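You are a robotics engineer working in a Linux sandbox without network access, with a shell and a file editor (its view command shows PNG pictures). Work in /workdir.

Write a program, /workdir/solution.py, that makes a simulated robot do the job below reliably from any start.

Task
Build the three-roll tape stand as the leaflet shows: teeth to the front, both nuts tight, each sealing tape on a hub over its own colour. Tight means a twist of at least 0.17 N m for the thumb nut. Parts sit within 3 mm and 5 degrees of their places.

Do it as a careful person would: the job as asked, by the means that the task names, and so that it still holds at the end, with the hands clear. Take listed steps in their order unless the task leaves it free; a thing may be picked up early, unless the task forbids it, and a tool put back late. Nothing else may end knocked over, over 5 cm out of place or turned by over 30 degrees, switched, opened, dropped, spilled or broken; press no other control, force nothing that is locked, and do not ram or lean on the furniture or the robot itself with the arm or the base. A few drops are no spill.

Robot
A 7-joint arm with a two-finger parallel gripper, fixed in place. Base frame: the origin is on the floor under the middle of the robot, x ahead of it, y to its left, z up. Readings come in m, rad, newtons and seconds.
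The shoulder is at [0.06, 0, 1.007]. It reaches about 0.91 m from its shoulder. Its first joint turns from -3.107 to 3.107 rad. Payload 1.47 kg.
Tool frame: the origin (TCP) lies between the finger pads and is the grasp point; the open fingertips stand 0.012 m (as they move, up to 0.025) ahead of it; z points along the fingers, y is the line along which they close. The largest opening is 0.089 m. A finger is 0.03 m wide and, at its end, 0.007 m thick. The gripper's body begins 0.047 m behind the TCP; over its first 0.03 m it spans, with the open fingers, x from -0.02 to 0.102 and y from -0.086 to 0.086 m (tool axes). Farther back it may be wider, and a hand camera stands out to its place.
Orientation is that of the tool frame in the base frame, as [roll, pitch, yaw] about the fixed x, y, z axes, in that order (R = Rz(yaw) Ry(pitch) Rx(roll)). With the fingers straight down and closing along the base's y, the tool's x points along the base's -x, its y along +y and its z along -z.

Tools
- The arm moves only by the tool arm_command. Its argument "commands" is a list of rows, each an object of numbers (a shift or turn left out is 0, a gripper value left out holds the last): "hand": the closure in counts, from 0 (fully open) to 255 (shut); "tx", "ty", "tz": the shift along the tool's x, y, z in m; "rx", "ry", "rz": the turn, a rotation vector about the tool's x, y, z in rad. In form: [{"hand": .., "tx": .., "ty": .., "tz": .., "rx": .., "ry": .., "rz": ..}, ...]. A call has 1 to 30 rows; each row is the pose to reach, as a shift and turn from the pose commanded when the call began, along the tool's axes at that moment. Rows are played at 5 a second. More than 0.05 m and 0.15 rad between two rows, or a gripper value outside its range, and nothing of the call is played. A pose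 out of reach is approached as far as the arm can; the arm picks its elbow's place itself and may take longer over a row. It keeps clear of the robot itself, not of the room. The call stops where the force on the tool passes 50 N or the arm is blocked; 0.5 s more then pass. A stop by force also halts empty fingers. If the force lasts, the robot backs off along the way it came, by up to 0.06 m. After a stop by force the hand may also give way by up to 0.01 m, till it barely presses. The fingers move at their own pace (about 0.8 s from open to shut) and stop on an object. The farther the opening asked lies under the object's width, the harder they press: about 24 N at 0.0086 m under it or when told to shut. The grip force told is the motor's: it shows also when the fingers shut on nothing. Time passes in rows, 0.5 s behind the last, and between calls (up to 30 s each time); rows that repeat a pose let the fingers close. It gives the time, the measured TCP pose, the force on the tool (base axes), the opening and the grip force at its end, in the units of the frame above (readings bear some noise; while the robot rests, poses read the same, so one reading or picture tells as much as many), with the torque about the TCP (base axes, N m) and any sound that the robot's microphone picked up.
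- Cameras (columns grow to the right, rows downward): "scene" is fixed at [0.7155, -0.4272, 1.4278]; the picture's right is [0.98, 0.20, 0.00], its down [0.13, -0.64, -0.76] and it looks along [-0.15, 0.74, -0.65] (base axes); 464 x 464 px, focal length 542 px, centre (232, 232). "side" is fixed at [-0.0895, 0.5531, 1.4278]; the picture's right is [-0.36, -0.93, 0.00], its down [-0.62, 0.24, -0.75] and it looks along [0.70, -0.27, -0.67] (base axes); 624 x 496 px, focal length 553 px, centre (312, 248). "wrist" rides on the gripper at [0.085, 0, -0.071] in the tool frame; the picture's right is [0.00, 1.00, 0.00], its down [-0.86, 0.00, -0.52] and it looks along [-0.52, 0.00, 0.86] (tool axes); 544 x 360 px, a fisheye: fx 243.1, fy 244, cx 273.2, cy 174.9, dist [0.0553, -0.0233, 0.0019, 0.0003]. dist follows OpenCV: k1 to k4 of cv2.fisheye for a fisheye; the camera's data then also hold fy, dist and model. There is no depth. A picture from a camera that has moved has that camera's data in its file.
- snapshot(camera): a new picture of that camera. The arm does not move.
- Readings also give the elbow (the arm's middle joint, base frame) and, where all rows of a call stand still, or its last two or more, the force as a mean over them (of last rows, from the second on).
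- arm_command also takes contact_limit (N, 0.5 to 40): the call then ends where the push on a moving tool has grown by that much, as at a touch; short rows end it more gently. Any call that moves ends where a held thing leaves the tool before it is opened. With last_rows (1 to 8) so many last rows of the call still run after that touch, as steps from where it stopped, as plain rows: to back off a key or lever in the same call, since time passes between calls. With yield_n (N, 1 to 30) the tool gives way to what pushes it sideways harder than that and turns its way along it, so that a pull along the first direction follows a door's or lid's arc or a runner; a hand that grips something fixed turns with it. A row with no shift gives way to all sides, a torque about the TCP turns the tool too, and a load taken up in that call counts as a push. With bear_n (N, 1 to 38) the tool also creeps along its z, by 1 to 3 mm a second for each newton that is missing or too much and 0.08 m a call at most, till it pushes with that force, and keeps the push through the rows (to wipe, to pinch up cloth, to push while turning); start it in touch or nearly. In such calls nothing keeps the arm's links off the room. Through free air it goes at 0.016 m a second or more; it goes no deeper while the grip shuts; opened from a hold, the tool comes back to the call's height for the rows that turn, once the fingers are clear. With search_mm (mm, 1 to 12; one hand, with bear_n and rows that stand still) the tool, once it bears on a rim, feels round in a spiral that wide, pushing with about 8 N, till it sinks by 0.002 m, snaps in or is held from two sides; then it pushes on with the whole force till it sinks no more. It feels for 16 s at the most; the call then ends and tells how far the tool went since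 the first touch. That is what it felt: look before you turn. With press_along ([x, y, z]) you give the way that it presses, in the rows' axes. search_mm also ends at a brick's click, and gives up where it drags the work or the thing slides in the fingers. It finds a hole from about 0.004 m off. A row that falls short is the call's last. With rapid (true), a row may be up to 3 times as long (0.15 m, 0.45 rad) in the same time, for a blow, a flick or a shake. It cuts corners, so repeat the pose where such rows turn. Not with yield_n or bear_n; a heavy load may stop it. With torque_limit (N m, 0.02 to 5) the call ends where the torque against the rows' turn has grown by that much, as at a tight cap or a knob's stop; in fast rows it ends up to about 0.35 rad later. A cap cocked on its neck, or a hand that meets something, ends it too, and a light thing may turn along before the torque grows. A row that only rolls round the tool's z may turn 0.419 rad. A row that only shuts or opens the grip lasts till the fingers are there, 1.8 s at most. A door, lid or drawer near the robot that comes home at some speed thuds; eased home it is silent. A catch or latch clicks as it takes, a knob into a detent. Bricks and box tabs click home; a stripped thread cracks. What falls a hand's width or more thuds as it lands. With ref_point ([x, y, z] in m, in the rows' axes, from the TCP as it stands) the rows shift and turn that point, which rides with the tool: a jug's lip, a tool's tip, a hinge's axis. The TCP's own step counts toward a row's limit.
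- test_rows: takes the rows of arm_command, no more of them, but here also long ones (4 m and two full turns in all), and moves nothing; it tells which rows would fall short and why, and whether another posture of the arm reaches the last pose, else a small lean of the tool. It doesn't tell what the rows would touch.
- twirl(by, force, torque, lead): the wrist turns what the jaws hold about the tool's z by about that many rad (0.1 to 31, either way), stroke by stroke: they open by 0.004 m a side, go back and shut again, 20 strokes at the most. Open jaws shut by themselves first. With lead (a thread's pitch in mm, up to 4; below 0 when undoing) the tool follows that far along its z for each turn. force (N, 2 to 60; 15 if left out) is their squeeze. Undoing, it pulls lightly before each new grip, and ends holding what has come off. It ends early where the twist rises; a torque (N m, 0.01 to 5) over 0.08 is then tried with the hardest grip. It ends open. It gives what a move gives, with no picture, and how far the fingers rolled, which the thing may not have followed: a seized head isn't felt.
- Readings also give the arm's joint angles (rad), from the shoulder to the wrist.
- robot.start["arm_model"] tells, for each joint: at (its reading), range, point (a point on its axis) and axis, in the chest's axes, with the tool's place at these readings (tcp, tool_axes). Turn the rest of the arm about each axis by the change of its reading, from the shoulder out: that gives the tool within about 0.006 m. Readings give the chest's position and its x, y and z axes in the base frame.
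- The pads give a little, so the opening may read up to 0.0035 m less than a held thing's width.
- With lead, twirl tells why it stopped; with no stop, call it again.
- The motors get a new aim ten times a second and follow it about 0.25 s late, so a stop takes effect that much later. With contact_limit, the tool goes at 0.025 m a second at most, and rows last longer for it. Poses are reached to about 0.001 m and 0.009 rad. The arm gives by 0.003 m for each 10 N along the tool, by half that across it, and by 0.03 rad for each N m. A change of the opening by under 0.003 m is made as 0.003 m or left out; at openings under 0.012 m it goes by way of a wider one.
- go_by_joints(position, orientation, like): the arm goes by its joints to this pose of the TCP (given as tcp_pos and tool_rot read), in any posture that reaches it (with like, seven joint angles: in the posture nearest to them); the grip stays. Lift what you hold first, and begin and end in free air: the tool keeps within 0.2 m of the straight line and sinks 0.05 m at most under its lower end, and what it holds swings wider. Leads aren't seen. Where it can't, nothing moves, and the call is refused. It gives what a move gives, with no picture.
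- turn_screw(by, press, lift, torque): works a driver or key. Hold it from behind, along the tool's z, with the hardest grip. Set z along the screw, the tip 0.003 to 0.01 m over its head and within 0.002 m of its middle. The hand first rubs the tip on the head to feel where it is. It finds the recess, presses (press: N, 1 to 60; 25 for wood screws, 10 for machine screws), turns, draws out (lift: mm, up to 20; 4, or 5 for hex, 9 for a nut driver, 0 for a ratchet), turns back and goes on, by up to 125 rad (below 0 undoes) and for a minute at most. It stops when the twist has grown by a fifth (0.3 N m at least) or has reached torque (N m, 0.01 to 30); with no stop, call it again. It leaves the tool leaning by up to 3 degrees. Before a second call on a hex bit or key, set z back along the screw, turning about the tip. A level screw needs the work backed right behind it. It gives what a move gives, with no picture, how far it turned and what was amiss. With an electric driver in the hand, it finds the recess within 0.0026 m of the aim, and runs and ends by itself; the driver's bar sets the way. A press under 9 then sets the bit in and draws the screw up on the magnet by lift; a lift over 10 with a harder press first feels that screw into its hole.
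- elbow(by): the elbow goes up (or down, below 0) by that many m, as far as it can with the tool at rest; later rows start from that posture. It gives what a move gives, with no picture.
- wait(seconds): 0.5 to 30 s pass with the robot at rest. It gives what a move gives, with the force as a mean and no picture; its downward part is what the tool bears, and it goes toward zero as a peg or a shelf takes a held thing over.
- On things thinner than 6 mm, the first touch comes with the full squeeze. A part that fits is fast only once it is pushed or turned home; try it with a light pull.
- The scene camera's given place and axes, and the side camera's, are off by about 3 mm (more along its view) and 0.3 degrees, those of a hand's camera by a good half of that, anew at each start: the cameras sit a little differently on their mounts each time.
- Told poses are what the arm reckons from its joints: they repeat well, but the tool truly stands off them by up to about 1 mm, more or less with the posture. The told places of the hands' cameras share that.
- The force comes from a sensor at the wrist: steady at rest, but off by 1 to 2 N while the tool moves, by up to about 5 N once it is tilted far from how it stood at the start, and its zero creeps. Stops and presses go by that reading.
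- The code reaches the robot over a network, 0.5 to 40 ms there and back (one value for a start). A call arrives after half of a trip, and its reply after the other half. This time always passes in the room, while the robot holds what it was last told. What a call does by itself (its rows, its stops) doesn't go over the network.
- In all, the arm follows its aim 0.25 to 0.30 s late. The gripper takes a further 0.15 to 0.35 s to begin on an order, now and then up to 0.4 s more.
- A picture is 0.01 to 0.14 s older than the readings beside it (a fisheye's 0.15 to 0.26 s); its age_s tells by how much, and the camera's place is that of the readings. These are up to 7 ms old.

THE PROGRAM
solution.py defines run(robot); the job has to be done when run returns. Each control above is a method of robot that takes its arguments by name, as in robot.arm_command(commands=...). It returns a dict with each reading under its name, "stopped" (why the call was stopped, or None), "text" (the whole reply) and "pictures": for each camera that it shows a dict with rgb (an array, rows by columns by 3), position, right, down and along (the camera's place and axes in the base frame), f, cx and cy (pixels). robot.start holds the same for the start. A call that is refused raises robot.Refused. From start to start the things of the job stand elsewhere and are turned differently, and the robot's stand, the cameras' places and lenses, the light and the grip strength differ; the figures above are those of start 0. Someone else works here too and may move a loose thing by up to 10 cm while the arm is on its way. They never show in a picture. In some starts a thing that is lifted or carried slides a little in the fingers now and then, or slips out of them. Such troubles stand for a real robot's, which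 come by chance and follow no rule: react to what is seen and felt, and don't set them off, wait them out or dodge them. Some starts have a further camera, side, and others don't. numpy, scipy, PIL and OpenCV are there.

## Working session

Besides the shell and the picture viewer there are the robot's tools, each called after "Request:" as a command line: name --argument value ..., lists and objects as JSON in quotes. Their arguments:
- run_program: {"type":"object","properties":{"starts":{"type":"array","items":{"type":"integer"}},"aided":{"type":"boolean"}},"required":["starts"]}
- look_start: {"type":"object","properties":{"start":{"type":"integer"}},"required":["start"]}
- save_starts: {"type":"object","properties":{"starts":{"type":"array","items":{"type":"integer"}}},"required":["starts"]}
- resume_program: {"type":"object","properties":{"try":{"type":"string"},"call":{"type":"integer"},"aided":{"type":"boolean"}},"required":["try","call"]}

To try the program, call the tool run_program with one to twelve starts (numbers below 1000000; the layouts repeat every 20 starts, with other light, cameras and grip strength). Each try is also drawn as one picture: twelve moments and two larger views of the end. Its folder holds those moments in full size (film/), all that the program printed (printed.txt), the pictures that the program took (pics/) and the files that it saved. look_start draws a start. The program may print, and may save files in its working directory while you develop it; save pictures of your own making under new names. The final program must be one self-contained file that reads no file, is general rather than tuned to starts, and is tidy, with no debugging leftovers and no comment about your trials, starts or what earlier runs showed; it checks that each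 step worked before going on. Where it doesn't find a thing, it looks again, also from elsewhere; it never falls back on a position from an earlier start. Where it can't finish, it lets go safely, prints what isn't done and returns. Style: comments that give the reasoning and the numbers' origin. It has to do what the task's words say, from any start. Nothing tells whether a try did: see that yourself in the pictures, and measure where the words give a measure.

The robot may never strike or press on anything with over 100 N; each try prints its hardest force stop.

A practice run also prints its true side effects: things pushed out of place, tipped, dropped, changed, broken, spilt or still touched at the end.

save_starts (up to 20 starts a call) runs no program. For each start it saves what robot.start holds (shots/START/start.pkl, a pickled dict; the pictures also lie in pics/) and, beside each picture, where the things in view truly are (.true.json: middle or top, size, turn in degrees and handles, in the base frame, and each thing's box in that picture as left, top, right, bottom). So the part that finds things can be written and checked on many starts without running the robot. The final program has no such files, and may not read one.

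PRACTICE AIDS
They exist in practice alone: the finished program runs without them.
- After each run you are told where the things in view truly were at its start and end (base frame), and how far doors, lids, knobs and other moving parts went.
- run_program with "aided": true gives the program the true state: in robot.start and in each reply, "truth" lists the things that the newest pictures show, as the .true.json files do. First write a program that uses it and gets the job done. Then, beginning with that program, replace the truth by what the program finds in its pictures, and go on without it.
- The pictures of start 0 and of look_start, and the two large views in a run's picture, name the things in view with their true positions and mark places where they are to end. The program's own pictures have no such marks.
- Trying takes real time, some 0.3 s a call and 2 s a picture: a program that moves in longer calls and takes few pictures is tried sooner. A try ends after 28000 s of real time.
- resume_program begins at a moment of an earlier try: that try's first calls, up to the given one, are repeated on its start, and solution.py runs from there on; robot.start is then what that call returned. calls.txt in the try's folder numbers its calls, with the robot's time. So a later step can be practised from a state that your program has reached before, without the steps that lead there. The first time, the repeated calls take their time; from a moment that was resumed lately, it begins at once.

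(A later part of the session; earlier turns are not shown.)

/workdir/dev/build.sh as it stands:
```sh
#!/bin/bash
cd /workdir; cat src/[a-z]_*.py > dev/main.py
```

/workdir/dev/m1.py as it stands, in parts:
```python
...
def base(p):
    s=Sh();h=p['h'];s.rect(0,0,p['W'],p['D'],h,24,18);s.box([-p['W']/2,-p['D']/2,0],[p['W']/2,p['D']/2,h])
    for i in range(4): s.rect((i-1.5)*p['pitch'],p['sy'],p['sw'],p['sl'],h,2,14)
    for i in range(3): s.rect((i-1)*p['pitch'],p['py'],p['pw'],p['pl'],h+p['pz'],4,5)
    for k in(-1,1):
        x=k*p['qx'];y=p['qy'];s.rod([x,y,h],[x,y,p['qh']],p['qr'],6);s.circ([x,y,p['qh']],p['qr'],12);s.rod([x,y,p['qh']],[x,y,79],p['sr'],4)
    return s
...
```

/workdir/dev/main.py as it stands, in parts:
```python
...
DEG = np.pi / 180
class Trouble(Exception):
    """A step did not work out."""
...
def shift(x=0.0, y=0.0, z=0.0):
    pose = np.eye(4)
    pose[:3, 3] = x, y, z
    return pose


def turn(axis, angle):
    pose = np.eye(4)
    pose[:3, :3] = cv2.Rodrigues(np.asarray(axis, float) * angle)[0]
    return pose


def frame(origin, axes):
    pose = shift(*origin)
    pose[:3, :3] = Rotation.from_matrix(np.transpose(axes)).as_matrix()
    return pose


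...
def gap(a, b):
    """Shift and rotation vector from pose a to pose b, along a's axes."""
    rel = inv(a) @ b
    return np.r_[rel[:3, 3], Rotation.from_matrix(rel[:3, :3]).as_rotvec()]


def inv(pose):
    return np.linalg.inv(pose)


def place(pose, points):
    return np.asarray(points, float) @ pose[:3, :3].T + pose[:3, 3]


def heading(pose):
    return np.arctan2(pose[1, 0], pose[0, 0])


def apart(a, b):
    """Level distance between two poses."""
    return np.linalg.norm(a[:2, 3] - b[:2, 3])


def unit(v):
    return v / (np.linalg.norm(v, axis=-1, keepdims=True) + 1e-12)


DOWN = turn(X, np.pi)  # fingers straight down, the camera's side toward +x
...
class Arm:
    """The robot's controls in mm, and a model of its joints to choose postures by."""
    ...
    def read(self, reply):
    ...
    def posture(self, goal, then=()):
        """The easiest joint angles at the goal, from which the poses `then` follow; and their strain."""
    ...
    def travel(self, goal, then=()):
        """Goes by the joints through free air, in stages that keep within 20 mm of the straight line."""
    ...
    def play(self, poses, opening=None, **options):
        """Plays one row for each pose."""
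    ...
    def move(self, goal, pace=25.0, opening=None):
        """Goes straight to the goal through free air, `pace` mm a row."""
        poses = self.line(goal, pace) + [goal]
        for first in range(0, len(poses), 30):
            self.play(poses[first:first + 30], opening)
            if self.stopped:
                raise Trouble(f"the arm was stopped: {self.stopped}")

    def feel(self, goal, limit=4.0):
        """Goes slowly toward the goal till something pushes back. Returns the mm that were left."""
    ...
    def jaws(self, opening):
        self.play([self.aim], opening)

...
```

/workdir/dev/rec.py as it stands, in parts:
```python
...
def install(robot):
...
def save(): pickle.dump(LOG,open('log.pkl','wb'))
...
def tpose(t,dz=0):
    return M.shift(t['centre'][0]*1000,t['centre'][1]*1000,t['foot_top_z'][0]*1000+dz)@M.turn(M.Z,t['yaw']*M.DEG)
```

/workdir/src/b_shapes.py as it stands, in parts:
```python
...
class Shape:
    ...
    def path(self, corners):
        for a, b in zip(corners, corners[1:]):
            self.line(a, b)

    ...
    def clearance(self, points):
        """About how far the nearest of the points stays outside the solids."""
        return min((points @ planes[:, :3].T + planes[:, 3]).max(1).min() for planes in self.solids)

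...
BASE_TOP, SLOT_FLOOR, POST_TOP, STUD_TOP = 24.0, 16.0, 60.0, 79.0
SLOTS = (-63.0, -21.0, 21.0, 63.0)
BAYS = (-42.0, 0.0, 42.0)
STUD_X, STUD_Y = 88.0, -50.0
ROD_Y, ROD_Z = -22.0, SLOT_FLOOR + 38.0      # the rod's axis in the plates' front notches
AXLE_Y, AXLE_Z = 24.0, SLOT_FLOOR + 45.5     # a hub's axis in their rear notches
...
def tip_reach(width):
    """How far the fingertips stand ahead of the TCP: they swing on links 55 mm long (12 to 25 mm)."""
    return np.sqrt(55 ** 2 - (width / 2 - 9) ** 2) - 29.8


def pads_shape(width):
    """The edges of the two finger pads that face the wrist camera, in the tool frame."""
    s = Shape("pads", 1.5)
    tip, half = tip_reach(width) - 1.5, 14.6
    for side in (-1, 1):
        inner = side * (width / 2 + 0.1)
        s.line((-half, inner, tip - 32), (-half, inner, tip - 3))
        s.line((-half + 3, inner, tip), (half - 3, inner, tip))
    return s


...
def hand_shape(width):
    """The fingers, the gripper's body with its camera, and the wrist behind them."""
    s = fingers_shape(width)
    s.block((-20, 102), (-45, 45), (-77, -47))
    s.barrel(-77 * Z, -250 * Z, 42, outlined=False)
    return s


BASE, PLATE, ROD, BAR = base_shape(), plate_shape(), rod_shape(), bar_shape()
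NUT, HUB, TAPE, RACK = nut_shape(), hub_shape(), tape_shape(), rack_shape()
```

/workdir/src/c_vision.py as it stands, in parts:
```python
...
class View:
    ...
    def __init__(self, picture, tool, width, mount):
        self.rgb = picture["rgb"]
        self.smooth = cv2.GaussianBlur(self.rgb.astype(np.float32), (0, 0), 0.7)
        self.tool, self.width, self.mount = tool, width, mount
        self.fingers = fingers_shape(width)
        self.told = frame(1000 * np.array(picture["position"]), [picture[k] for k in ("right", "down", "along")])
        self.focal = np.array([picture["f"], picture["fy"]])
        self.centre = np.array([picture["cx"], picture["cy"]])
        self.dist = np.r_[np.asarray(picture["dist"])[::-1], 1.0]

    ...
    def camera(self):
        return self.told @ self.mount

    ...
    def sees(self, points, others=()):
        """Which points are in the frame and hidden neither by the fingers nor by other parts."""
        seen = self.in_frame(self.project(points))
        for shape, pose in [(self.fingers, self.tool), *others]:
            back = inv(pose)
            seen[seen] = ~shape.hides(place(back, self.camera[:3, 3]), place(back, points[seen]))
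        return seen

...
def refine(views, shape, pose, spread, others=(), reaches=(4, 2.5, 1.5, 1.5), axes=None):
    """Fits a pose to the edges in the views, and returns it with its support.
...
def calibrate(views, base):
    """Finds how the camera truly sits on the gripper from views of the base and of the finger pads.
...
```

```bash
cd /workdir && python3 - <<'E'
p='src/b_shapes.py';s=open(p).read()
s=s.replace("(width / 2 - 9) ** 2) - 29.8","(width / 2 - 9) ** 2) - 29.4").replace("tip_reach(width) - 1.5, 14.6","tip_reach(width) - 2.2, 14.6")
open(p,'w').write(s)
p='src/c_vision.py';s=open(p).read()
s=s.replace('''self.centre = np.array([picture["cx"], picture["cy"]])''','''self.centre = np.array([picture["cx"], picture["cy"]]) - 0.5  # OpenCV counts from a pixel's middle''')
open(p,'w').write(s)
E
cat > src/e_job.py <<'E'

# ---------------------------------------------------------------- the job

class Part:
    def __init__(self, shape, pose):
        self.shape, self.pose = shape, pose
        self.seat = None  # its pose on the base, once it is fitted


def pinch(point, yaw, lean, width, inset):
    """The tool pose whose pads take a thing `width` thick at `point`.

    The camera's side faces `yaw` and rises with `lean`. The point lies `inset` mm inside
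    the pads: from their lower side edge (15 is the middle), and from their tip.
    """
    return (shift(*point) @ turn(Z, yaw * DEG) @ DOWN @ turn(Y, lean * DEG)
            @ shift(15 - inset[0], 0, inset[1] - tip_reach(width)))


def backed(tool, by):
    return tool @ shift(z=-by)


class Job:
    def __init__(self, robot):
        self.arm = Arm(robot)
        self.parts, self.base = [], None
        self.held, self.grip = None, None  # the part in the fingers, and its pose in the tool frame

    def of(self, shape):
        return [part for part in self.parts if part.shape is shape]

    def others(self, *parts):
        return [(other.shape, other.pose) for other in self.parts if other not in parts]

    @property
    def desk(self):
        return self.base.pose[2, 3]

    # ------------------------------------------------------------ moving about

    def lowest(self, tool):
        """The height of the lowest point of the hand and what it holds."""
        corners = hand_shape(self.arm.width).corners
        if self.held:
            corners = np.vstack([corners, place(self.grip, self.held.shape.corners)])
        return place(tool, corners)[:, 2].min()

    def aloft(self, tool):
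        """The pose straight above, 25 mm clear of the finished stand, which is 90 mm high."""
        return shift(z=max(self.desk + 115 - self.lowest(tool), 0)) @ tool

    def go(self, goal, then=(), opening=None):
        """Up, across and down to the goal, in a posture from which the poses `then` can follow."""
        arm = self.arm
        if self.aloft(arm.pose)[2, 3] > arm.pose[2, 3] + 3:
            arm.move(self.aloft(arm.aim))
        arm.travel(self.aloft(goal), [goal, *then])
        arm.move(goal, opening=opening)

    def look(self):
        view = self.arm.look()
        if self.held:
            self.held.pose = view.tool @ self.grip
        return view

    def room(self, tool, width, *spared):
        """How many mm the hand keeps from the desk and from all parts but the spared ones."""
        points = np.vstack([place(pose, np.vstack([shape.points, shape.corners]))
                            for shape, pose in self.others(*spared)])
        hand = hand_shape(width)
        return min(hand.clearance(place(inv(tool), points)), place(tool, hand.corners)[:, 2].min() - self.desk)

    def choose(self, part, grasps, opening, ends=()):
        """Of (cost, grasp) pairs, the grasp that leaves the hand room and the arm at ease.

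        The arm has to reach it where the part lies, and with the part at the best of `ends`.
        """
        best, least = None, np.inf
        ranked = [(cost + 0.02 * max(10 - self.room(part.pose @ grasp, opening, part), 0) ** 2, i)
                  for i, (cost, grasp) in enumerate(grasps)]
        for cost, i in sorted(ranked):
            grasp = grasps[i][1]
            if cost < least:
                cost += self.arm.posture(self.aloft(part.pose @ grasp), [part.pose @ grasp])[1]
            if cost < least and ends:
                cost += min(self.arm.posture(self.aloft(end @ grasp), [end @ grasp])[1] for end in ends)
            if cost < least:
                best, least = grasp, cost
        if best is None:
            raise Trouble(f"the {part.shape.name} is out of reach")
        print("choose", part.shape.name, round(least, 2), round(self.room(part.pose @ best, opening, part), 1), np.degrees(np.arccos(-best[2, 2])).round())
        return best

    # ------------------------------------------------------------ keeping track

    def track(self, part, views, spread=2.0):
        """Refits a part that rests where it was last seen. Returns the support."""
        turning = 0 if part.shape in (NUT, HUB, TAPE) else spread / 100
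        pose, support = refine(views, part.shape, part.pose, (spread, spread, 1.0, 0, 0, turning), self.others(part),
                               reaches=(6, 4, 2.5, 1.5, 1.5) if spread > 2 else (3, 2, 1.5))
        print("track", part.shape.name, (gap(part.pose, pose) * [1, 1, 1, 1e3, 1e3, 1e3]).round(1), round(support, 2))
        part.pose = pose
        for fitted in self.parts:
            if fitted.seat is not None:
                fitted.pose = self.base.pose @ fitted.seat
        return support

    def regrip(self, view):
        part = self.held
        pose, support = refine([view], part.shape, view.tool @ self.grip, (1.0, 1.0, 1.0, 0.005, 0.01, 0.01), axes=view.tool)
        print("held", part.shape.name, (gap(view.tool @ self.grip, pose) * [1, 1, 1, 1e3, 1e3, 1e3]).round(1), round(support, 2), self.arm.width)
        part.pose, self.grip = pose, inv(view.tool) @ pose

    # ------------------------------------------------------------ picking and placing

    def pick(self, part, grasp, opening, width):
        arm = self.arm
        self.go(shift(z=10) @ backed(part.pose @ grasp, 60), [part.pose @ grasp], opening)
        first = self.look()
        self.track(part, [first], 5)
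        arm.move(shift(z=5) @ backed(part.pose @ grasp, 25))
        self.track(part, [first, self.look()])
        left = arm.feel(part.pose @ grasp, 6)
        print("pick left", round(left, 1), arm.force)
        arm.jaws(0)
        self.held, self.grip = part, inv(arm.pose) @ part.pose
        print("closed", arm.width, arm.force, arm.torque)
        arm.move(shift(z=15) @ arm.aim, 5)
        arm.move(self.aloft(arm.aim))
        self.regrip(self.look())

    def tool_for(self, pose):
        return pose @ inv(self.grip)

    def line_up(self, seat, above, target):
        """Brings the held part to `above` mm over its seat on the target, by what the camera sees."""
        view = self.look()
        self.track(target, [view])
        self.regrip(view)
        self.arm.move(self.tool_for(target.pose @ shift(z=above) @ seat), 15)
        print("  off", (gap(target.pose @ shift(z=above) @ seat, self.arm.pose @ self.grip) * [1, 1, 1, 1e3, 1e3, 1e3]).round(1))

    def let_go(self, opening):
        self.held.pose = self.arm.pose @ self.grip
        self.arm.jaws(opening)
        self.held = None
        self.arm.move(shift(z=20) @ self.arm.aim, 10)

    def sink(self, goal, bear=6.0):
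        arm = self.arm
        left = arm.feel(shift(z=-2) @ goal) - 2
        print("  left", round(left, 1), arm.force, arm.torque)
        if left > 2:
            down = (-arm.pose[2, :3]).tolist()
            reply = arm.play([arm.aim] * 3, bear_n=bear, search_mm=3, press_along=down)
            print("  search", reply["text"][:300].replace("\n", " | "))
            left = arm.pose[2, 3] - goal[2, 3]
            print("  left", round(left, 1), arm.force, (gap(goal, arm.pose) * [1, 1, 1, 1e3, 1e3, 1e3]).round(1))
        return left

    def verify(self, part, seat):
        self.arm.move(shift(z=30) @ self.arm.aim)
        view = self.look()
        self.track(self.base, [view])
        pose, support = refine([view], part.shape, self.base.pose @ seat, (1, 1, 2, 0.01, 0.01, 0.01), self.others(part))
        print("verify", part.shape.name, (gap(self.base.pose @ seat, pose) * [1, 1, 1, 1e3, 1e3, 1e3]).round(1), round(support, 2))
        part.seat, part.pose = seat, self.base.pose @ seat

    # ------------------------------------------------------------ the steps

    def meet_base(self):
        """Views from around the base calibrate the camera."""
        centre, views = self.base.pose[:3, 3], []
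        azimuth = np.arctan2(*(centre - self.arm.shoulder)[1::-1])
        for yaw, lean, opening in ((-100, 10, 89), (0, 31, 50), (100, 10, 89)):
            tool = turn(Z, azimuth + yaw * DEG) @ DOWN @ turn(Y, lean * DEG)
            self.go(shift(*centre) @ shift(z=30) @ tool @ shift(15, 0, -95), opening=opening)
            views.append(self.look())
        self.base.pose, support = calibrate(views, self.base.pose)
        print("mount", (gap(np.eye(4), self.arm.mount) * [1, 1, 1, 1e3, 1e3, 1e3]).round(1), round(support, 2))

    def fit_plate(self, plate, x):
        seat = shift(x, 0, SLOT_FLOOR)
        grasps = [(lean / 20, pinch((0, 2, 42), yaw, lean, 12, (15, 14))) for yaw in (90, -90) for lean in (0, 12, 24)]
        self.pick(plate, self.choose(plate, grasps, 26, [self.base.pose @ seat]), 26, 12)
        self.go(self.tool_for(self.base.pose @ shift(z=45) @ seat), [self.tool_for(self.base.pose @ seat)])
        self.line_up(seat, 14, self.base)
        self.line_up(seat, 11, self.base)
        self.sink(self.tool_for(self.base.pose @ seat))
        self.let_go(24)
        self.verify(plate, seat)

    def fit_rod(self, rod):
        seat = shift(0, ROD_Y, ROD_Z)
        seats = [seat, seat @ turn(Z, np.pi)]
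        grasps = [(0, pinch((0, 0, 0), yaw, 45, 8, (4.5, 4.5))) for yaw in (0, 180)]
        grasp = self.choose(rod, grasps, 24, [self.base.pose @ s for s in seats])
        seat = min(seats, key=lambda s: self.arm.posture(self.base.pose @ s @ grasp)[1])
        self.pick(rod, grasp, 24, 8)
        self.go(self.tool_for(self.base.pose @ shift(z=45) @ seat), [self.tool_for(self.base.pose @ seat)])
        self.line_up(seat, 25, self.base)
        self.line_up(seat, 14, self.base)
        print("  left", self.arm.feel(self.tool_for(self.base.pose @ shift(z=1) @ seat)), self.arm.force)
        self.let_go(16)
        self.verify(rod, seat)

    def fit_bar(self, bar):
        seat = shift(0, STUD_Y, POST_TOP)
        grasps = [(0, pinch((0, 0, 4), yaw, 0, 20, (15, 2.5))) for yaw in (0, 180)]
        self.pick(bar, self.choose(bar, grasps, 34, [self.base.pose @ seat]), 34, 20)
        self.go(self.tool_for(self.base.pose @ shift(z=50) @ seat), [self.tool_for(self.base.pose @ seat)])
        self.line_up(seat, 25, self.base)
        self.line_up(seat, 22, self.base)
        self.sink(self.tool_for(self.base.pose @ seat))
        self.let_go(27)
        self.verify(bar, seat)

    def fit_nut(self, nut, x):
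        seat = shift(x, STUD_Y, POST_TOP + 8)
        grasps = [(0, pinch((0, 0, 14), yaw, 0, 24, (15, 5.5))) for yaw in range(0, 360, 30)]
        self.pick(nut, self.choose(nut, grasps, 40), 40, 24)
        seat = min((seat @ turn(Z, yaw * DEG) for yaw in range(0, 360, 30)),
                   key=lambda s: abs(self.arm.posture(self.tool_for(self.base.pose @ s))[0][6]))
        self.go(self.tool_for(self.base.pose @ shift(z=45) @ seat), [self.tool_for(self.base.pose @ seat)])
        self.line_up(seat, 17, self.base)
        self.line_up(seat, 14, self.base)
        arm = self.arm
        goal = self.tool_for(self.base.pose @ seat)
        print("  left", arm.feel(goal), arm.force)
        for _ in range(3):
            reply = arm.read(arm.robot.twirl(by=31, torque=0.23, lead=1.0))
            print("  twirl", reply["text"][:400].replace("\n", " | "), gap(goal, arm.pose).round(1))
            self.look()
            break
        self.let_go(34)
        self.verify(nut, seat)

    def fit_hub(self, hub, tape):
        grasps = [(abs(lean - 30) / 30, pinch((0, 0, 0.75), yaw, lean, 31, (7 * np.sin(lean * DEG) + 1, 7 * np.cos(lean * DEG))))
                  for yaw in range(0, 360, 20) for lean in (30, 45)]
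        grasp = self.choose(hub, grasps, 45, [shift(*tape.pose[:3, 3] - hub.pose[:3, 3]) @ shift(z=10) @ hub.pose])
        tape.pose[:3, :3] = hub.pose[:3, :3]
        self.pick(hub, grasp, 45, 31)
        seat = np.eye(4)
        self.go(self.tool_for(tape.pose @ shift(z=55)), [self.tool_for(tape.pose)])
        self.track(tape, [self.look()], 5)
        self.line_up(seat, 38, tape)
        self.line_up(seat, 27, tape)
        print("  left", self.arm.feel(self.tool_for(tape.pose)), self.arm.force)
        self.let_go(40)
        self.arm.move(shift(z=20) @ self.arm.aim)
        view = self.look()
        hub.pose = tape.pose.copy()
        self.track(tape, [view])
        self.track(hub, [view])

    def fit_roll(self, tape, hub, x):
        self.parts.remove(hub)
        azimuth = np.arctan2(*(tape.pose[:3, 3] - self.arm.shoulder)[1::-1]) - heading(tape.pose)
        # The pads' lower corner points 25 degrees short of the way that will be down in the stand.
        grasps = [(abs(yaw) / 100, pinch((0, 0, -12), azimuth / DEG + yaw, 65, 58, (8, 7))) for yaw in range(-60, 61, 15)]
        grasp = self.choose(tape, grasps, 76)
        self.pick(tape, grasp, 76, 58)
        # In the stand the roll's axis points to the right, and the way the fingers came from points up.
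        ahead = unit(np.cross(grasp[:3, 1], Z))
        ahead *= np.sign(ahead @ grasp[:3, 2])
        seat = shift(x + 12 - 0.75, AXLE_Y, AXLE_Z) @ inv(frame((0, 0, 0), [Z, np.cross(-ahead, Z), -ahead]))
        upright = self.aloft(shift(*self.arm.aim[:3, 3]) @ turn(Z, heading(self.arm.aim)) @ DOWN @ turn(Y, 25 * DEG))
        self.arm.move(upright)
        goal = self.tool_for(self.base.pose @ shift(z=55) @ seat)
        self.arm.travel(self.aloft(goal @ turn(Y, 25 * DEG)), [goal, self.tool_for(self.base.pose @ seat)])
        self.arm.move(goal)
        self.line_up(seat, 40, self.base)
        self.line_up(seat, 18, self.base)
        print("  left", self.arm.feel(self.tool_for(self.base.pose @ seat)), self.arm.force)
        self.let_go(68)
        self.verify(tape, seat)

    def build(self):
        self.survey()
        self.meet_base()
        for plate, x in zip(self.of(PLATE), SLOTS):
            self.fit_plate(plate, x)
        self.fit_rod(self.of(ROD)[0])
        self.fit_bar(self.of(BAR)[0])
        for nut, x in zip(self.of(NUT), (-STUD_X, STUD_X)):
            self.fit_nut(nut, x)
        for tape, x in zip(self.of(TAPE), BAYS):
            hub = min(self.of(HUB), key=lambda hub: apart(hub.pose, tape.pose))
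            self.fit_hub(hub, tape)
            self.fit_roll(tape, hub, x)
E
dev/build.sh
cat >> dev/rec.py <<'E'
def truth_survey(job,T):
    for t in T:
        n=t['name']
        sh={'tape stand base':(M.BASE,0),'cheek plate':(M.PLATE,0),'guide rod':(M.ROD,8),'tear bar':(M.BAR,0),'thumb nut':(M.NUT,0),'roll hub':(M.HUB,32),'sealing tape':(M.TAPE,24)}.get(n)
        if sh: job.parts.append(M.Part(sh[0],tpose(t,sh[1])))
    job.base=job.of(M.BASE)[0]
    tp=sorted(job.of(M.TAPE),key=lambda p:np.hypot(p.pose[0,3]-60,p.pose[1,3]))
    job.parts=[p for p in job.parts if p.shape is not M.TAPE]+[tp[1],tp[2],tp[0]]
E
cat > solution.py <<'E'
import sys
sys.path.insert(0,'/workdir/dev')
import rec,main
from main import *
np.set_printoptions(precision=2,suppress=True,linewidth=200)
def run(robot):
    rec.install(robot)
    try:
        Job.survey=lambda s:rec.truth_survey(s,robot.start['truth'])
        Job(robot).build()
    finally: rec.save()
E
```

```text
(no output)
```

Request:
run_program --starts '[6]' --aided true

```text
start 6: the program crashed; ended at 562 s after 421 calls; force stops 0; side effects: ts green is still touched; picture: runs/010_start6/film.png
truly, at the start (base frame, m): tape stand base middle [0.519, 0.275, 0.769], turned -41.0 degrees; cheek plate middle [0.355, 0.523, 0.764], turned -48.0 degrees; cheek plate middle [0.379, 0.496, 0.764], turned -48.0 degrees; cheek plate middle [0.403, 0.469, 0.764], turned 132.0 degrees; cheek plate middle [0.427, 0.443, 0.764], turned -48.0 degrees; sealing tape middle [0.647, 0.043, 0.767], turned -44.0 degrees; roll hub middle [0.531, 0.029, 0.756], turned -44.0 degrees; sealing tape middle [0.709, 0.109, 0.767], turned -44.0 degrees; roll hub middle [0.593, 0.094, 0.756], turned -44.0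 degrees; sealing tape middle [0.585, -0.022, 0.767], turned -44.0 degrees; roll hub middle [0.655, 0.16, 0.756], turned -44.0 degrees; guide rod middle [0.261, 0.36, 0.75], turned -73.0 degrees; tear bar middle [0.214, 0.345, 0.754], turned -73.0 degrees; thumb nut middle [0.332, 0.231, 0.737], turned -29.0 degrees; thumb nut middle [0.446, 0.166, 0.737], turned 9.0 degrees; roll holder middle [0.626, 0.063, 0.742], turned -44.0 degrees
truly, at the end (base frame, m): tape stand base middle [0.519, 0.275, 0.769], turned -40.0 degrees; cheek plate middle [0.471, 0.316, 0.772], turned -40.0 degrees; cheek plate middle [0.503, 0.289, 0.772], turned -40.0 degrees; cheek plate middle [0.535, 0.262, 0.772], turned -41.0 degrees; cheek plate middle [0.567, 0.235, 0.772], turned -40.0 degrees; sealing tape middle [0.5, 0.323, 0.789], turned -130.0 degrees; roll hub middle [0.585, 0.055, 0.877], turned -22.0 degrees; sealing tape middle [0.534, 0.294, 0.789], turned -130.0 degrees; roll hub middle [0.501, 0.322, 0.79], turned -130.0 degrees; sealing tape middle [0.585, 0.055, 0.878], turned -28.0 degrees; roll hub middle [0.534, 0.294, 0.79], turned -131.0 degrees; guide rod middle [0.505, 0.259, 0.782], turned -40.0 degrees; tear bar middle [0.486, 0.238, 0.796], turned -41.0 degrees; thumb nut middle [0.42, 0.295, 0.808], turned 60.0 degrees; thumb nut middle [0.553, 0.18, 0.806], turned -58.0 degrees; roll holder middle [0.626, 0.063, 0.742], turned -44.0 degrees
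0.2  0.   0.   1.4] 0.5
verify sealing tape [ 0.4  0.4 -0.9  3.3 -1.   0. ] 0.44
choose roll hub 0.08 11.2 30.0
track roll hub [1.  0.3 0.1 0.  0.  0. ] 0.94
track roll hub [ 0.1 -0.   0.6  0.   0.   0. ] 0.94
pick left 0.1 [0.7 0.3 0.6]
closed 31.0 [0.4 0.2 0.8] [-0.08  0.06  0.05]
held roll hub [-0.2 -0.2  0.4 -1.   0.3 -0.7] 0.77 31.0
track sealing tape [ 0.7 -0.8  0.2  0.   0.   0. ] 0.74
track sealing tape [0.1 0.  0.2 0.  0.  0. ] 0.76
held roll hub [0.1 0.  0.4 3.2 3.7 0.1] 0.73 31.0
  off [-0.2  0.7  0.1  2.2  4.  -0.6]
track sealing tape [-0.2 -0.7 -0.1  0.   0.   0. ] 0.69
held roll hub [-0.4 -0.1  0.1  2.2  3.  -0.2] 0.72 31.0
  off [-0.4  0.1  0.1  2.  -2.7 -2.2]
  left 7.632296064891859 [0.3 0.2 0.9]
track sealing tape [ 0.2  0.5 -0.3  0.   0.   0. ] 0.71
track roll hub [ 0.   0.3 -0.3  0.   0.   0. ] 0.92
choose sealing tape 0.66 26.0 65.0
track sealing tape [-0.8  0.1 -1.2  0.   0.   0. ] 0.56
track sealing tape [ 0.3  0.1 -0.3  0.   0.   0. ] 0.54
pick left 0.4 [-0.8  0.4 -0.8]
closed 56.5 [-1.3  0.5  1.9] [-0.11 -0.09  0.03]
held sealing tape [ 0.4 -0.6 -0.4 -2.5 -3.3  0.8] 0.52 56.5
Traceback (most recent call last):
  File "solution.py", line 10, in run
    Job(robot).build()
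    ~~~~~~~~~~~~~~~~^^
  File "/workdir/dev/main.py", line 958, in build
    self.fit_roll(tape, hub, x)
    ~~~~~~~~~~~~~^^^^^^^^^^^^^^
  File "/workdir/dev/main.py", line 938, in fit_roll
    self.arm.travel(self.aloft(goal @ turn(Y, 25 * DEG)), [goal, self.tool_for(self.base.pose @ seat)])
    ~~~~~~~~~~~~~~~^^^^^^^^^^^^^^^^^^^^^^^^^^^^^^^^^^^^^^^^^^^^^^^^^^^^^^^^^^^^^^^^^^^^^^^^^^^^^^^^^^^^
  File "/workdir/dev/main.py", line 615, in travel
    self.read(self.robot.go_by_joints(
              ~~~~~~~~~~~~~~~~~~~~~~~^
Refused: it found no way there; nothing moved
```

```bash
cd /workdir && grep -v "^track\|^held" runs/010_start6/printed.txt | cut -c1-420 | head -120
```

```text
mount [ 1.6  0.4 -1.9  2.5  3.3 -0.5] 0.83
choose cheek plate 1.24 2.1 0.0
pick left 0.8 [0.1 0.3 0.2]
closed 11.9 [0.2 0.3 0.5] [-0.05  0.02  0.01]
  off [ 0.3  0.6 -0.6  2.4 -5.5 -4.9]
  off [-0.3  0.7 -0.6  2.8 -4.  -4.7]
  left 6.7 [-0.4 -0.6 -0.2] [0.02 0.   0.01]
  search t: 51.4 | tcp_pos: [0.4723, 0.3169, 0.7978] | tool_rot: [3.141, 0.002, 0.864] | ft_force: [0.3, 0.2, 1.2] | mean force: [-0.66, -0.64, 3.35] | wrist_torque: [0.04, -0.04, 0.01] | width: 0.0119 | grasp_force: 27.8 | joint angles: [0.641, 0.405, 0.017, 2.032, -0.012, 0.707, -0.199] | elbow: [0.1909, 0.099, 1.256] | joint
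  left -1.8 [0.3 0.2 1.2] [-0.5 -0.3  1.8  4.  -3.2 -6.3]
verify cheek plate [-0.3 -0.4 -1.6  0.3  1.   4. ] 0.8
choose cheek plate 1.24 2.1 0.0
pick left 0.7 [0.2 0.2 0.1]
closed 11.9 [0.1 0.2 0.4] [-0.07  0.01  0.01]
  off [-0.5 -1.  -0.4 -2.8 -0.4  3. ]
  off [-0.6 -0.7 -0.6 -3.5  0.8  3.3]
  left -1.5 [0.2 0.3 1.8] [-0.12  0.08  0.  ]
verify cheek plate [-0.4  0.  -1.5 -3.8  1.   0.3] 0.79
choose cheek plate 2.56 1.4 0.0
pick left 0.8 [0.4 0.2 0.2]
closed 11.9 [0.3 0.3 0.3] [0.   0.07 0.01]
  off [ 0.5  0.5  0.2  2.8  0.1 -6.2]
  off [ 0.7  0.6 -0.   0.3 -4.8 -5. ]
  left -1.4 [-0.2  0.4 -0.3] [0.03 0.02 0.03]
verify cheek plate [-0.  -0.2 -1.7  5.1  1.2 -5.6] 0.79
choose cheek plate 0.0 33.1 0.0
pick left 0.3 [0.3 0.3 0.2]
closed 11.9 [0.2 0.4 0.2] [-0.05  0.04  0.01]
  off [ 0.8 -0.1  0.4  0.9 -6.4  2.4]
  off [ 0.5  0.1  0.6  1.3 -6.8  1.8]
  left -1.7 [-0.1  0.2  0.3] [-0.06  0.05 -0.01]
verify cheek plate [ 0.4  0.3 -1.8 -0.1  2.1  2.7] 0.78
choose guide rod 0.91 11.6 45.0
pick left 0.9 [-0.5  0.2 -0.1]
closed 7.9 [-0.4  0.3 -0.1] [-0.03 -0.05  0.05]
  off [-0.7 -0.1 -0.1 -0.1  3.2 -0.8]
  off [ 0.   0.2  0.7 -0.5  3.4 -0.5]
  left 0.1971956486859538 [-0.9  0.2 -1. ]
verify guide rod [-0.5 -0.9 -1.5 -0.   1.8 11.4] 0.39
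choose tear bar 0.21 17.3 0.0
pick left 0.8 [0.4 0.6 0.1]
closed 20.2 [0.5 0.6 0.1] [-0.06  0.04  0.01]
  off [-0.5  0.3 -0.1  4.3  0.1 -1.7]
  off [-0.6  0.2  0.   4.6 -1.6 -4.9]
  left -1.2 [ 0.4  0.2 -0.4] [-0.04  0.06  0.01]
verify tear bar [-0.1  0.  -1.8  3.3  7.  -3.2] 0.59
choose thumb nut 0.62 8.1 0.0
pick left 0.9 [-0.1  0.4  0. ]
closed 24.1 [0.1 0.2 0.4] [-0.05  0.01  0.  ]
  off [ 0.6 -0.   0.4 -5.3  1.1 -2.2]
  off [ 1.  -0.2 -0.1 -7.6  2.4 -1.4]
  left 9.156381508187302 [0.3 0.8 0.1]
  twirl t: 258.6 | tcp_pos: [0.4207, 0.296, 0.8402] | tool_rot: [3.138, 0.002, 1.035] | ft_force: [0.3, 0.4, -0.1] | mean force: [0.26, 0.41, -0.12] | wrist_torque: [-0.08, 0.05, 0.0] | width: 0.0 | grasp_force: 23.1 | joint angles: [0.576, 0.173, 0.115, 2.225, -0.035, 0.745, -0.321] | elbow: [0.1421, 0.06, 1.2869] | chest position: [0.0001, -0.0, 1.0071] | chest axes: [[1.0, 0.0, 0.0], [0.0, 1.0, 0.0], [0.0, 0.0, 1.
verify thumb nut [ 0.5 -0.2  1.4  1.4 -1.1  0. ] 0.61
choose thumb nut 0.09 8.0 0.0
pick left 0.9 [0.3 0.7 0.3]
closed 23.0 [0.2 0.7 0.3] [-0.13  0.04 -0.01]
  off [ 0.4 -0.  -0.1 -3.2  0.3  5.4]
  off [ 0.1 -0.3  0.2  3.5  1.5  4.5]
  left 9.712295042058102 [0.2 0.2 0.7]
  twirl t: 361.4 | tcp_pos: [0.5556, 0.1808, 0.8383] | tool_rot: [-3.141, 0.014, 0.152] | ft_force: [0.0, 0.0, 0.7] | mean force: [0.14, 0.09, 0.67] | wrist_torque: [-0.08, 0.02, 0.0] | width: 0.0 | grasp_force: 22.8 | joint angles: [0.51, 0.363, -0.173, 1.962, 0.087, 0.838, 0.138] | elbow: [0.198, 0.0661, 1.263] | chest position: [0.0001, -0.0, 1.0071] | chest axes: [[1.0, 0.0, 0.0], [0.0, 1.0, 0.0], [0.0, 0.0, 1.0]
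verify thumb nut [0.1 0.3 0.6 2.4 0.4 0. ] 0.66
choose roll hub 0.05 22.5 30.0
pick left 0.7 [0.8 0.1 0.5]
closed 31.0 [1.1 0.1 0.4] [-0.05  0.12  0.07]
  off [ 0.  -0.2  0.   0.5  6.5 -1. ]
  off [-0.2 -0.2 -0.1 -3.8  1.8 -1.4]
  left 8.672203563844091 [0.4 0.3 0.7]
choose sealing tape 2.43 -0.0 65.0
pick left 8.8 [-1.1 -0.9  2.4]
closed 57.6 [-1.8 -1.3  3. ] [-0.08  0.32  0.08]
  off [ 0.8  0.6  0.1 -0.8  4.  -2.7]
  off [ 0.5  0.6 -0.7 -1.9  6.8 -3.6]
  left 10.035530247223347 [0.3 0.1 0.7]
verify sealing tape [ 0.9  0.9  0.2  1.6 -0.6 -0. ] 0.62
choose roll hub 0.05 22.5 30.0
pick left 0.5 [0.8 0.1 0.4]
closed 31.0 [1.2 0.1 0.6] [-0.04  0.08  0.06]
  off [ 0.5 -0.   0.7 -0.9 -4.9  1.1]
  off [-0.1 -0.6  0.1  1.   0.5  0.1]
  left 8.321999628050214 [0.7 0.4 0.3]
choose sealing tape 0.01 26.0 65.0
pick left 0.5 [-1.   0.1 -0.1]
closed 57.6 [-0.9  0.  -0.3] [ 0.   -0.08 -0.01]
  off [-0.6  0.5 -0.4  1.5  2.  -2.9]
  off [-0.2  0.1 -0.2  1.3  0.1 -5.7]
  left 17.71922829560241 [ 0.1 -0.1  0.7]
verify sealing tape [ 0.4  0.4 -0.9  3.3 -1.   0. ] 0.44
choose roll hub 0.08 11.2 30.0
pick left 0.1 [0.7 0.3 0.6]
closed 31.0 [0.4 0.2 0.8] [-0.08  0.06  0.05]
  off [-0.2  0.7  0.1  2.2  4.  -0.6]
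  off [-0.4  0.1  0.1  2.  -2.7 -2.2]
  left 7.632296064891859 [0.3 0.2 0.9]
choose sealing tape 0.66 26.0 65.0
pick left 0.4 [-0.8  0.4 -0.8]
closed 56.5 [-1.3  0.5  1.9] [-0.11 -0.09  0.03]
Traceback (most recent call last):
  File "solution.py", line 10, in run
    Job(robot).build()
    ~~~~~~~~~~~~~~~~^^
  File "/workdir/dev/main.py", line 958, in build
    self.fit_roll(tape, hub, x)
    ~~~~~~~~~~~~~^^^^^^^^^^^^^^
  File "/workdir/dev/main.py", line 938, in fit_roll
    self.arm.travel(self.aloft(goal @ turn(Y, 25 * DEG)), [goal, self.tool_for(self.base.pose @ seat)])
    ~~~~~~~~~~~~~~~^^^^^^^^^^^^^^^^^^^^^^^^^^^^^^^^^^^^^^^^^^^^^^^^^^^^^^^^^^^^^^^^^^^^^^^^^^^^^^^^^^^^
  File "/workdir/dev/main.py", line 615, in travel
    self.read(self.robot.go_by_joints(
              ~~~~~~~~~~~~~~~~~~~~~~~^
```

View /workdir/runs/010_start6/film.png

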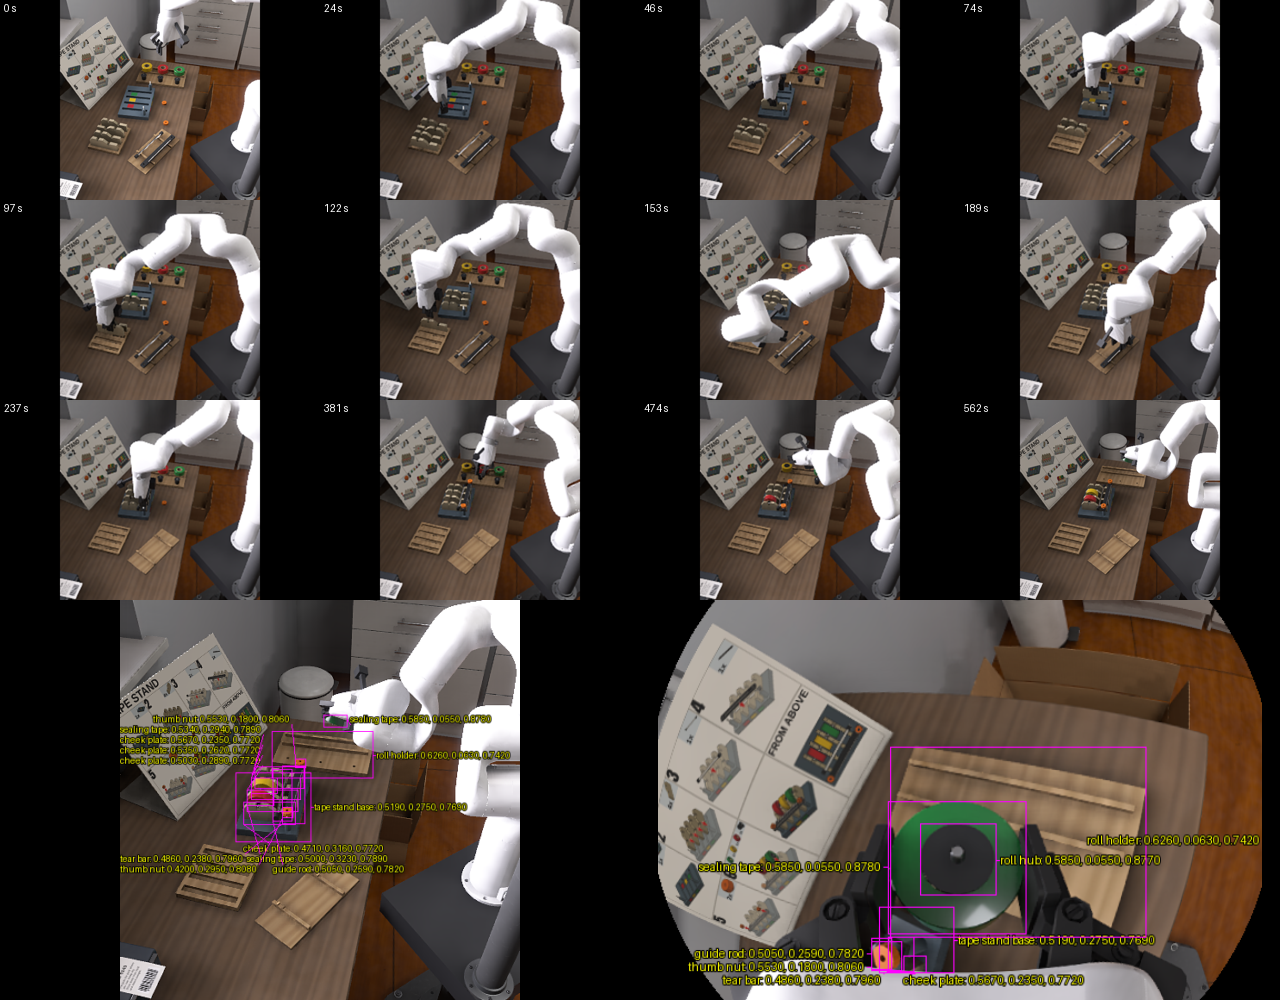

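```bash
cd /workdir && grep -n -i "twirl" runs/010_start6/calls.txt | cut -c1-600; tail -3 runs/010_start6/calls.txt | cut -c1-400; grep -n "twirl" runs/010_start6/printed.txt | cut -c400-; cat > solution.py <<'E'
import sys
sys.path.insert(0,'/workdir/dev')
import rec,main
from main import *
np.set_printoptions(precision=2,suppress=True,linewidth=200)
def run(robot):
    rec.install(robot)
    try:
        a=Arm(robot);print(a.pose[:3,3],a.width);a.look()
        for by,lead in ((3.14,2),(3.14,2),(6.28,2),(6.28,2),(6.28,2),(6.28,2),(6.28,2)):
            r=a.read(robot.twirl(by=by,torque=.23,lead=lead))
            print(r['t'],a.pose[:3,3],a.width,a.force,a.torque,a.joints[6],{k:v for k,v in r.items() if k not in ('text','pictures','truth','t','tcp_pos','tool_rot','ft_force','wrist_torque','width','joint angles','elbow','chest position','chest axes')})
            a.look();r=robot.snapshot(camera='wrist');print([(t['centre'],t['yaw'],t['foot_top_z']) for t in r['truth'] if 'nut' in t['name']])
        print(r['text'][-300:])
    finally: rec.save()
E
```

```text
214:214 258.6 s twirl
244:244 361.4 s twirl
418 557.2 s snapshot
419 559.4 s arm_command
420 562.4 s go_by_joints
 1.0, 0.0], [0.0, 0.0, 1.0]] | finger [ 1.  -0.8 -6.2  0.   0.  -0.2]
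.0, 0.0], [0.0, 0.0, 1.0]] | fingers  [ 1.  -0.1 -6.1 -0.  -0.   0.2]
```

Request:
resume_program --try "runs/010_start6" --call 213 --aided true

```text
start 6: the program ran to its end; ended at 279 s after 30 calls; force stops 0; side effects: none; picture: runs/011_start6/film.png
truly, at the start (base frame, m): tape stand base middle [0.519, 0.275, 0.769], turned -41.0 degrees; cheek plate middle [0.355, 0.523, 0.764], turned -48.0 degrees; cheek plate middle [0.379, 0.496, 0.764], turned -48.0 degrees; cheek plate middle [0.403, 0.469, 0.764], turned 132.0 degrees; cheek plate middle [0.427, 0.443, 0.764], turned -48.0 degrees; sealing tape middle [0.647, 0.043, 0.767], turned -44.0 degrees; roll hub middle [0.531, 0.029, 0.756], turned -44.0 degrees; sealing tape middle [0.709, 0.109, 0.767], turned -44.0 degrees; roll hub middle [0.593, 0.094, 0.756], turned -44.0 degrees; sealing tape middle [0.585, -0.022, 0.767], turned -44.0 degrees; roll hub middle [0.655, 0.16, 0.756], turned -44.0 degrees; guide rod middle [0.261, 0.36, 0.75], turned -73.0 degrees; tear bar middle [0.214, 0.345, 0.754], turned -73.0 degrees; thumb nut middle [0.332, 0.231, 0.737], turned -29.0 degrees; thumb nut middle [0.446, 0.166, 0.737], turned 9.0 degrees; roll holder middle [0.626, 0.063, 0.742], turned -44.0 degrees
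truly, at the end (base frame, m): tape stand base middle [0.519, 0.275, 0.769], turned -41.0 degrees; cheek plate middle [0.471, 0.316, 0.772], turned -40.0 degrees; cheek plate middle [0.503, 0.289, 0.772], turned -40.0 degrees; cheek plate middle [0.535, 0.262, 0.772], turned -41.0 degrees; cheek plate middle [0.567, 0.235, 0.772], turned -40.0 degrees; sealing tape middle [0.647, 0.043, 0.767], turned -44.0 degrees; roll hub middle [0.531, 0.029, 0.756], turned -44.0 degrees; sealing tape middle [0.709, 0.109, 0.767], turned -44.0 degrees; roll hub middle [0.593, 0.094, 0.756], turned -44.0 degrees; sealing tape middle [0.585, -0.022, 0.767], turned -44.0 degrees; roll hub middle [0.655, 0.16, 0.756], turned -44.0 degrees; guide rod middle [0.504, 0.259, 0.782], turned -40.0 degrees; tear bar middle [0.486, 0.238, 0.796], turned -41.0 degrees; thumb nut middle [0.42, 0.295, 0.808], turned 59.0 degrees; thumb nut middle [0.446, 0.166, 0.737], turned 9.0 degrees; cheek holder middle [0.391, 0.483, 0.737], turned -48.0 degrees
[420.7 294.4 843.2] 24.1
259.7 [419.5 296.  839.8] 0.0 [0.2 0.7 0.1] [-0.12  0.03  0.  ] -0.318 {'stopped': 'the grip shut on nothing', 'mean force': [0.23, 0.64, 0.3], 'grasp_force': 22.7, 'fingers rolled': 2.967, 'strokes': 2}
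[([0.42, 0.295, 0.808], 59.0, [0.801, 0.815]), ([0.446, 0.166, 0.737], 9.0, [0.73, 0.744])]
262.8 [419.5 296.  839.8] 0.0 [0.3 0.6 0.1] [-0.1   0.04  0.  ] -0.318 {'stopped': 'the jaws are shut, and hold nothing', 'mean force': [0.25, 0.62, -0.01], 'grasp_force': 22.6, 'fingers rolled': 0.0, 'strokes': 0}
[([0.42, 0.295, 0.808], 59.0, [0.801, 0.815]), ([0.446, 0.166, 0.737], 9.0, [0.73, 0.744])]
265.9 [419.5 296.  839.8] 0.0 [ 0.3  0.5 -0.1] [-0.09  0.04  0.  ] -0.318 {'stopped': 'the jaws are shut, and hold nothing', 'mean force': [0.28, 0.59, -0.06], 'grasp_force': 22.6, 'fingers rolled': 0.0, 'strokes': 0}
[([0.42, 0.295, 0.808], 59.0, [0.801, 0.815]), ([0.446, 0.166, 0.737], 9.0, [0.73, 0.744])]
269.0 [419.5 296.  839.8] 0.0 [ 0.4  0.7 -0.2] [-0.11  0.05  0.  ] -0.318 {'stopped': 'the jaws are shut, and hold nothing', 'mean force': [0.3, 0.62, -0.02], 'grasp_force': 22.5, 'fingers rolled': 0.0, 'strokes': 0}
[([0.42, 0.295, 0.808], 59.0, [0.801, 0.815]), ([0.446, 0.166, 0.737], 9.0, [0.73, 0.744])]
272.1 [419.5 296.  839.8] 0.0 [ 0.3  0.5 -0.1] [-0.08  0.04  0.  ] -0.318 {'stopped': 'the jaws are shut, and hold nothing', 'mean force': [0.28, 0.62, -0.02], 'grasp_force': 22.7, 'fingers rolled': 0.0, 'strokes': 0}
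[([0.42, 0.295, 0.808], 59.0, [0.801, 0.815]), ([0.446, 0.166, 0.737], 9.0, [0.73, 0.744])]
275.2 [419.5 296.  839.8] 0.0 [0.3 0.6 0. ] [-0.1   0.05  0.  ] -0.318 {'stopped': 'the jaws are shut, and hold nothing', 'mean force': [0.27, 0.65, 0.0], 'grasp_force': 22.8, 'fingers rolled': 0.0, 'strokes': 0}
[([0.42, 0.295, 0.808], 59.0, [0.801, 0.815]), ([0.446, 0.166, 0.737], 9.0, [0.73, 0.744])]
278.3 [419.5 296.  839.8] 0.0 [0.2 0.6 0. ] [-0.09  0.04  0.  ] -0.318 {'stopped': 'the jaws are shut, and hold nothing', 'mean force': [0.28, 0.62, 0.0], 'grasp_force': 22.9, 'fingers rolled': 0.0, 'strokes': 0}
[([0.42, 0.295, 0.808], 59.0, [0.801, 0.815]), ([0.446, 0.166, 0.737], 9.0, [0.73, 0.744])]
taken
```

```bash
cd /workdir && cat > solution.py <<'E'
import sys
sys.path.insert(0,'/workdir/dev')
import rec,main
from main import *
np.set_printoptions(precision=2,suppress=True,linewidth=200)
def run(robot):
    rec.install(robot)
    def say(r): print(r['t'],a.pose[:3,3],a.width,a.force,a.torque,a.joints[6],{k:v for k,v in r.items() if k not in ('text','pictures','truth','t','tcp_pos','tool_rot','ft_force','wrist_torque','width','joint angles','elbow','chest position','chest axes','mean force')})
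    def tr(): a.look();r=robot.snapshot(camera='wrist');print([(t['centre'],t['yaw'],t['foot_top_z']) for t in r['truth'] if 'nut' in t['name'] and t['centre'][2]>.78])
    try:
        a=Arm(robot);print(a.pose[:3,3],a.width);tr()
        say(a.play([a.aim]*3,bear_n=4,search_mm=3));tr()
        for by,lead in ((3.14,1),(6.28,1),(6.28,1),(6.28,1),(6.28,1),(6.28,1)):
            r=a.read(robot.twirl(by=by,torque=.23,lead=lead));say(r);tr()
            if r['stopped']:break
        print(r['text'][-300:])
    finally: rec.save()
E
```

```text
(no output)
```

Request:
resume_program --try "runs/010_start6" --call 213 --aided true

```text
start 6: the program ran to its end; ended at 411 s after 31 calls; force stops 0; side effects: none; picture: runs/012_start6/film.png
truly, at the start (base frame, m): tape stand base middle [0.519, 0.275, 0.769], turned -41.0 degrees; cheek plate middle [0.355, 0.523, 0.764], turned -48.0 degrees; cheek plate middle [0.379, 0.496, 0.764], turned -48.0 degrees; cheek plate middle [0.403, 0.469, 0.764], turned 132.0 degrees; cheek plate middle [0.427, 0.443, 0.764], turned -48.0 degrees; sealing tape middle [0.647, 0.043, 0.767], turned -44.0 degrees; roll hub middle [0.531, 0.029, 0.756], turned -44.0 degrees; sealing tape middle [0.709, 0.109, 0.767], turned -44.0 degrees; roll hub middle [0.593, 0.094, 0.756], turned -44.0 degrees; sealing tape middle [0.585, -0.022, 0.767], turned -44.0 degrees; roll hub middle [0.655, 0.16, 0.756], turned -44.0 degrees; guide rod middle [0.261, 0.36, 0.75], turned -73.0 degrees; tear bar middle [0.214, 0.345, 0.754], turned -73.0 degrees; thumb nut middle [0.332, 0.231, 0.737], turned -29.0 degrees; thumb nut middle [0.446, 0.166, 0.737], turned 9.0 degrees; roll holder middle [0.626, 0.063, 0.742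], turned -44.0 degrees
truly, at the end (base frame, m): tape stand base middle [0.519, 0.275, 0.769], turned -41.0 degrees; cheek plate middle [0.471, 0.316, 0.772], turned -40.0 degrees; cheek plate middle [0.503, 0.289, 0.772], turned -40.0 degrees; cheek plate middle [0.534, 0.262, 0.772], turned -41.0 degrees; cheek plate middle [0.567, 0.235, 0.772], turned -40.0 degrees; sealing tape middle [0.647, 0.043, 0.767], turned -44.0 degrees; roll hub middle [0.531, 0.029, 0.756], turned -44.0 degrees; sealing tape middle [0.709, 0.109, 0.767], turned -44.0 degrees; roll hub middle [0.593, 0.094, 0.756], turned -44.0 degrees; sealing tape middle [0.585, -0.022, 0.767], turned -44.0 degrees; roll hub middle [0.655, 0.16, 0.756], turned -44.0 degrees; guide rod middle [0.504, 0.259, 0.782], turned -40.0 degrees; tear bar middle [0.486, 0.238, 0.796], turned -41.0 degrees; thumb nut middle [0.419, 0.295, 0.803], turned 54.0 degrees; thumb nut middle [0.446, 0.166, 0.737], turned 9.0 degrees; cheek holder middle [0.391, 0.483, 0.737], turned -48.0 degrees
[420.7 294.4 843.2] 24.1
[([0.421, 0.295, 0.816], -131.0, [0.808, 0.823])]
242.6 [419.6 293.9 835.3] 24.1 [0.2 0.8 0. ] [-0.05  0.03  0.01] -0.166 {'stopped': 'stopped in row 3: it sank and bears again, or is held from two sides; the commanded pose is now the measured one', 'grasp_force': 27.9, "joints allow a turn about the tool's z of": [3.316, -2.967], 'the tool went since the first touch': [-0.0013, -0.0005, -0.0077], 'stopped in row 3': 'it sank and bears again, or is held from two sides; the commanded pose is now the measured one'}
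[([0.42, 0.295, 0.808], -131.0, [0.801, 0.815])]
260.7 [419.9 294.3 834.6] 36.0 [0.6 0.5 0.2] [-0.09  0.09  0.  ] -0.147 {'stopped': None, 'grasp_force': 0.1, 'fingers rolled': 3.142, 'strokes': 3}
[([0.42, 0.295, 0.807], 50.0, [0.8, 0.814])]
291.1 [420.  294.6 833.7] 36.0 [0.8 0.6 0.2] [-0.1   0.12  0.  ] -0.112 {'stopped': None, 'grasp_force': 0.0, 'fingers rolled': 6.283, 'strokes': 4}
[([0.42, 0.295, 0.807], 50.0, [0.8, 0.814])]
320.6 [419.9 294.6 833.4] 36.0 [0.3 0.3 0.3] [-0.05  0.04  0.  ] -0.091 {'stopped': None, 'grasp_force': 0.0, 'fingers rolled': 6.283, 'strokes': 4}
[([0.42, 0.295, 0.806], 50.0, [0.799, 0.813])]
350.5 [420.  294.9 832.5] 36.0 [0.6 0.4 0. ] [-0.07  0.08  0.  ] -0.086 {'stopped': None, 'grasp_force': 0.0, 'fingers rolled': 6.283, 'strokes': 4}
[([0.42, 0.295, 0.805], 51.0, [0.798, 0.812])]
380.0 [420.6 295.4 831.6] 36.0 [ 0.4 -0.2  0.1] [0.01 0.06 0.  ] -0.07 {'stopped': None, 'grasp_force': 0.1, 'fingers rolled': 6.283, 'strokes': 4}
[([0.42, 0.295, 0.804], 52.0, [0.797, 0.811])]
409.8 [419.4 294.5 830.9] 36.0 [0.2 0.1 0.3] [-0.03  0.03  0.01] -0.066 {'stopped': None, 'grasp_force': 0.1, 'fingers rolled': 6.283, 'strokes': 4}
[([0.419, 0.295, 0.803], 54.0, [0.796, 0.81])]
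22]
wrist_torque: [-0.03, 0.03, 0.01]
width: 0.036
grasp_force: 0.1
joint angles: [0.367, 0.192, 0.332, 2.244, -0.133, 0.714, -0.066]
elbow: [0.1521, 0.0541, 1.285]
chest position: [0.0001, -0.0, 1.0071]
chest axes: [[1.0, 0.0, 0.0], [0.0, 1.0, 0.0], [0.0, 0.0, 1.0]]
fingers rolled: 6.283
strokes: 4
```

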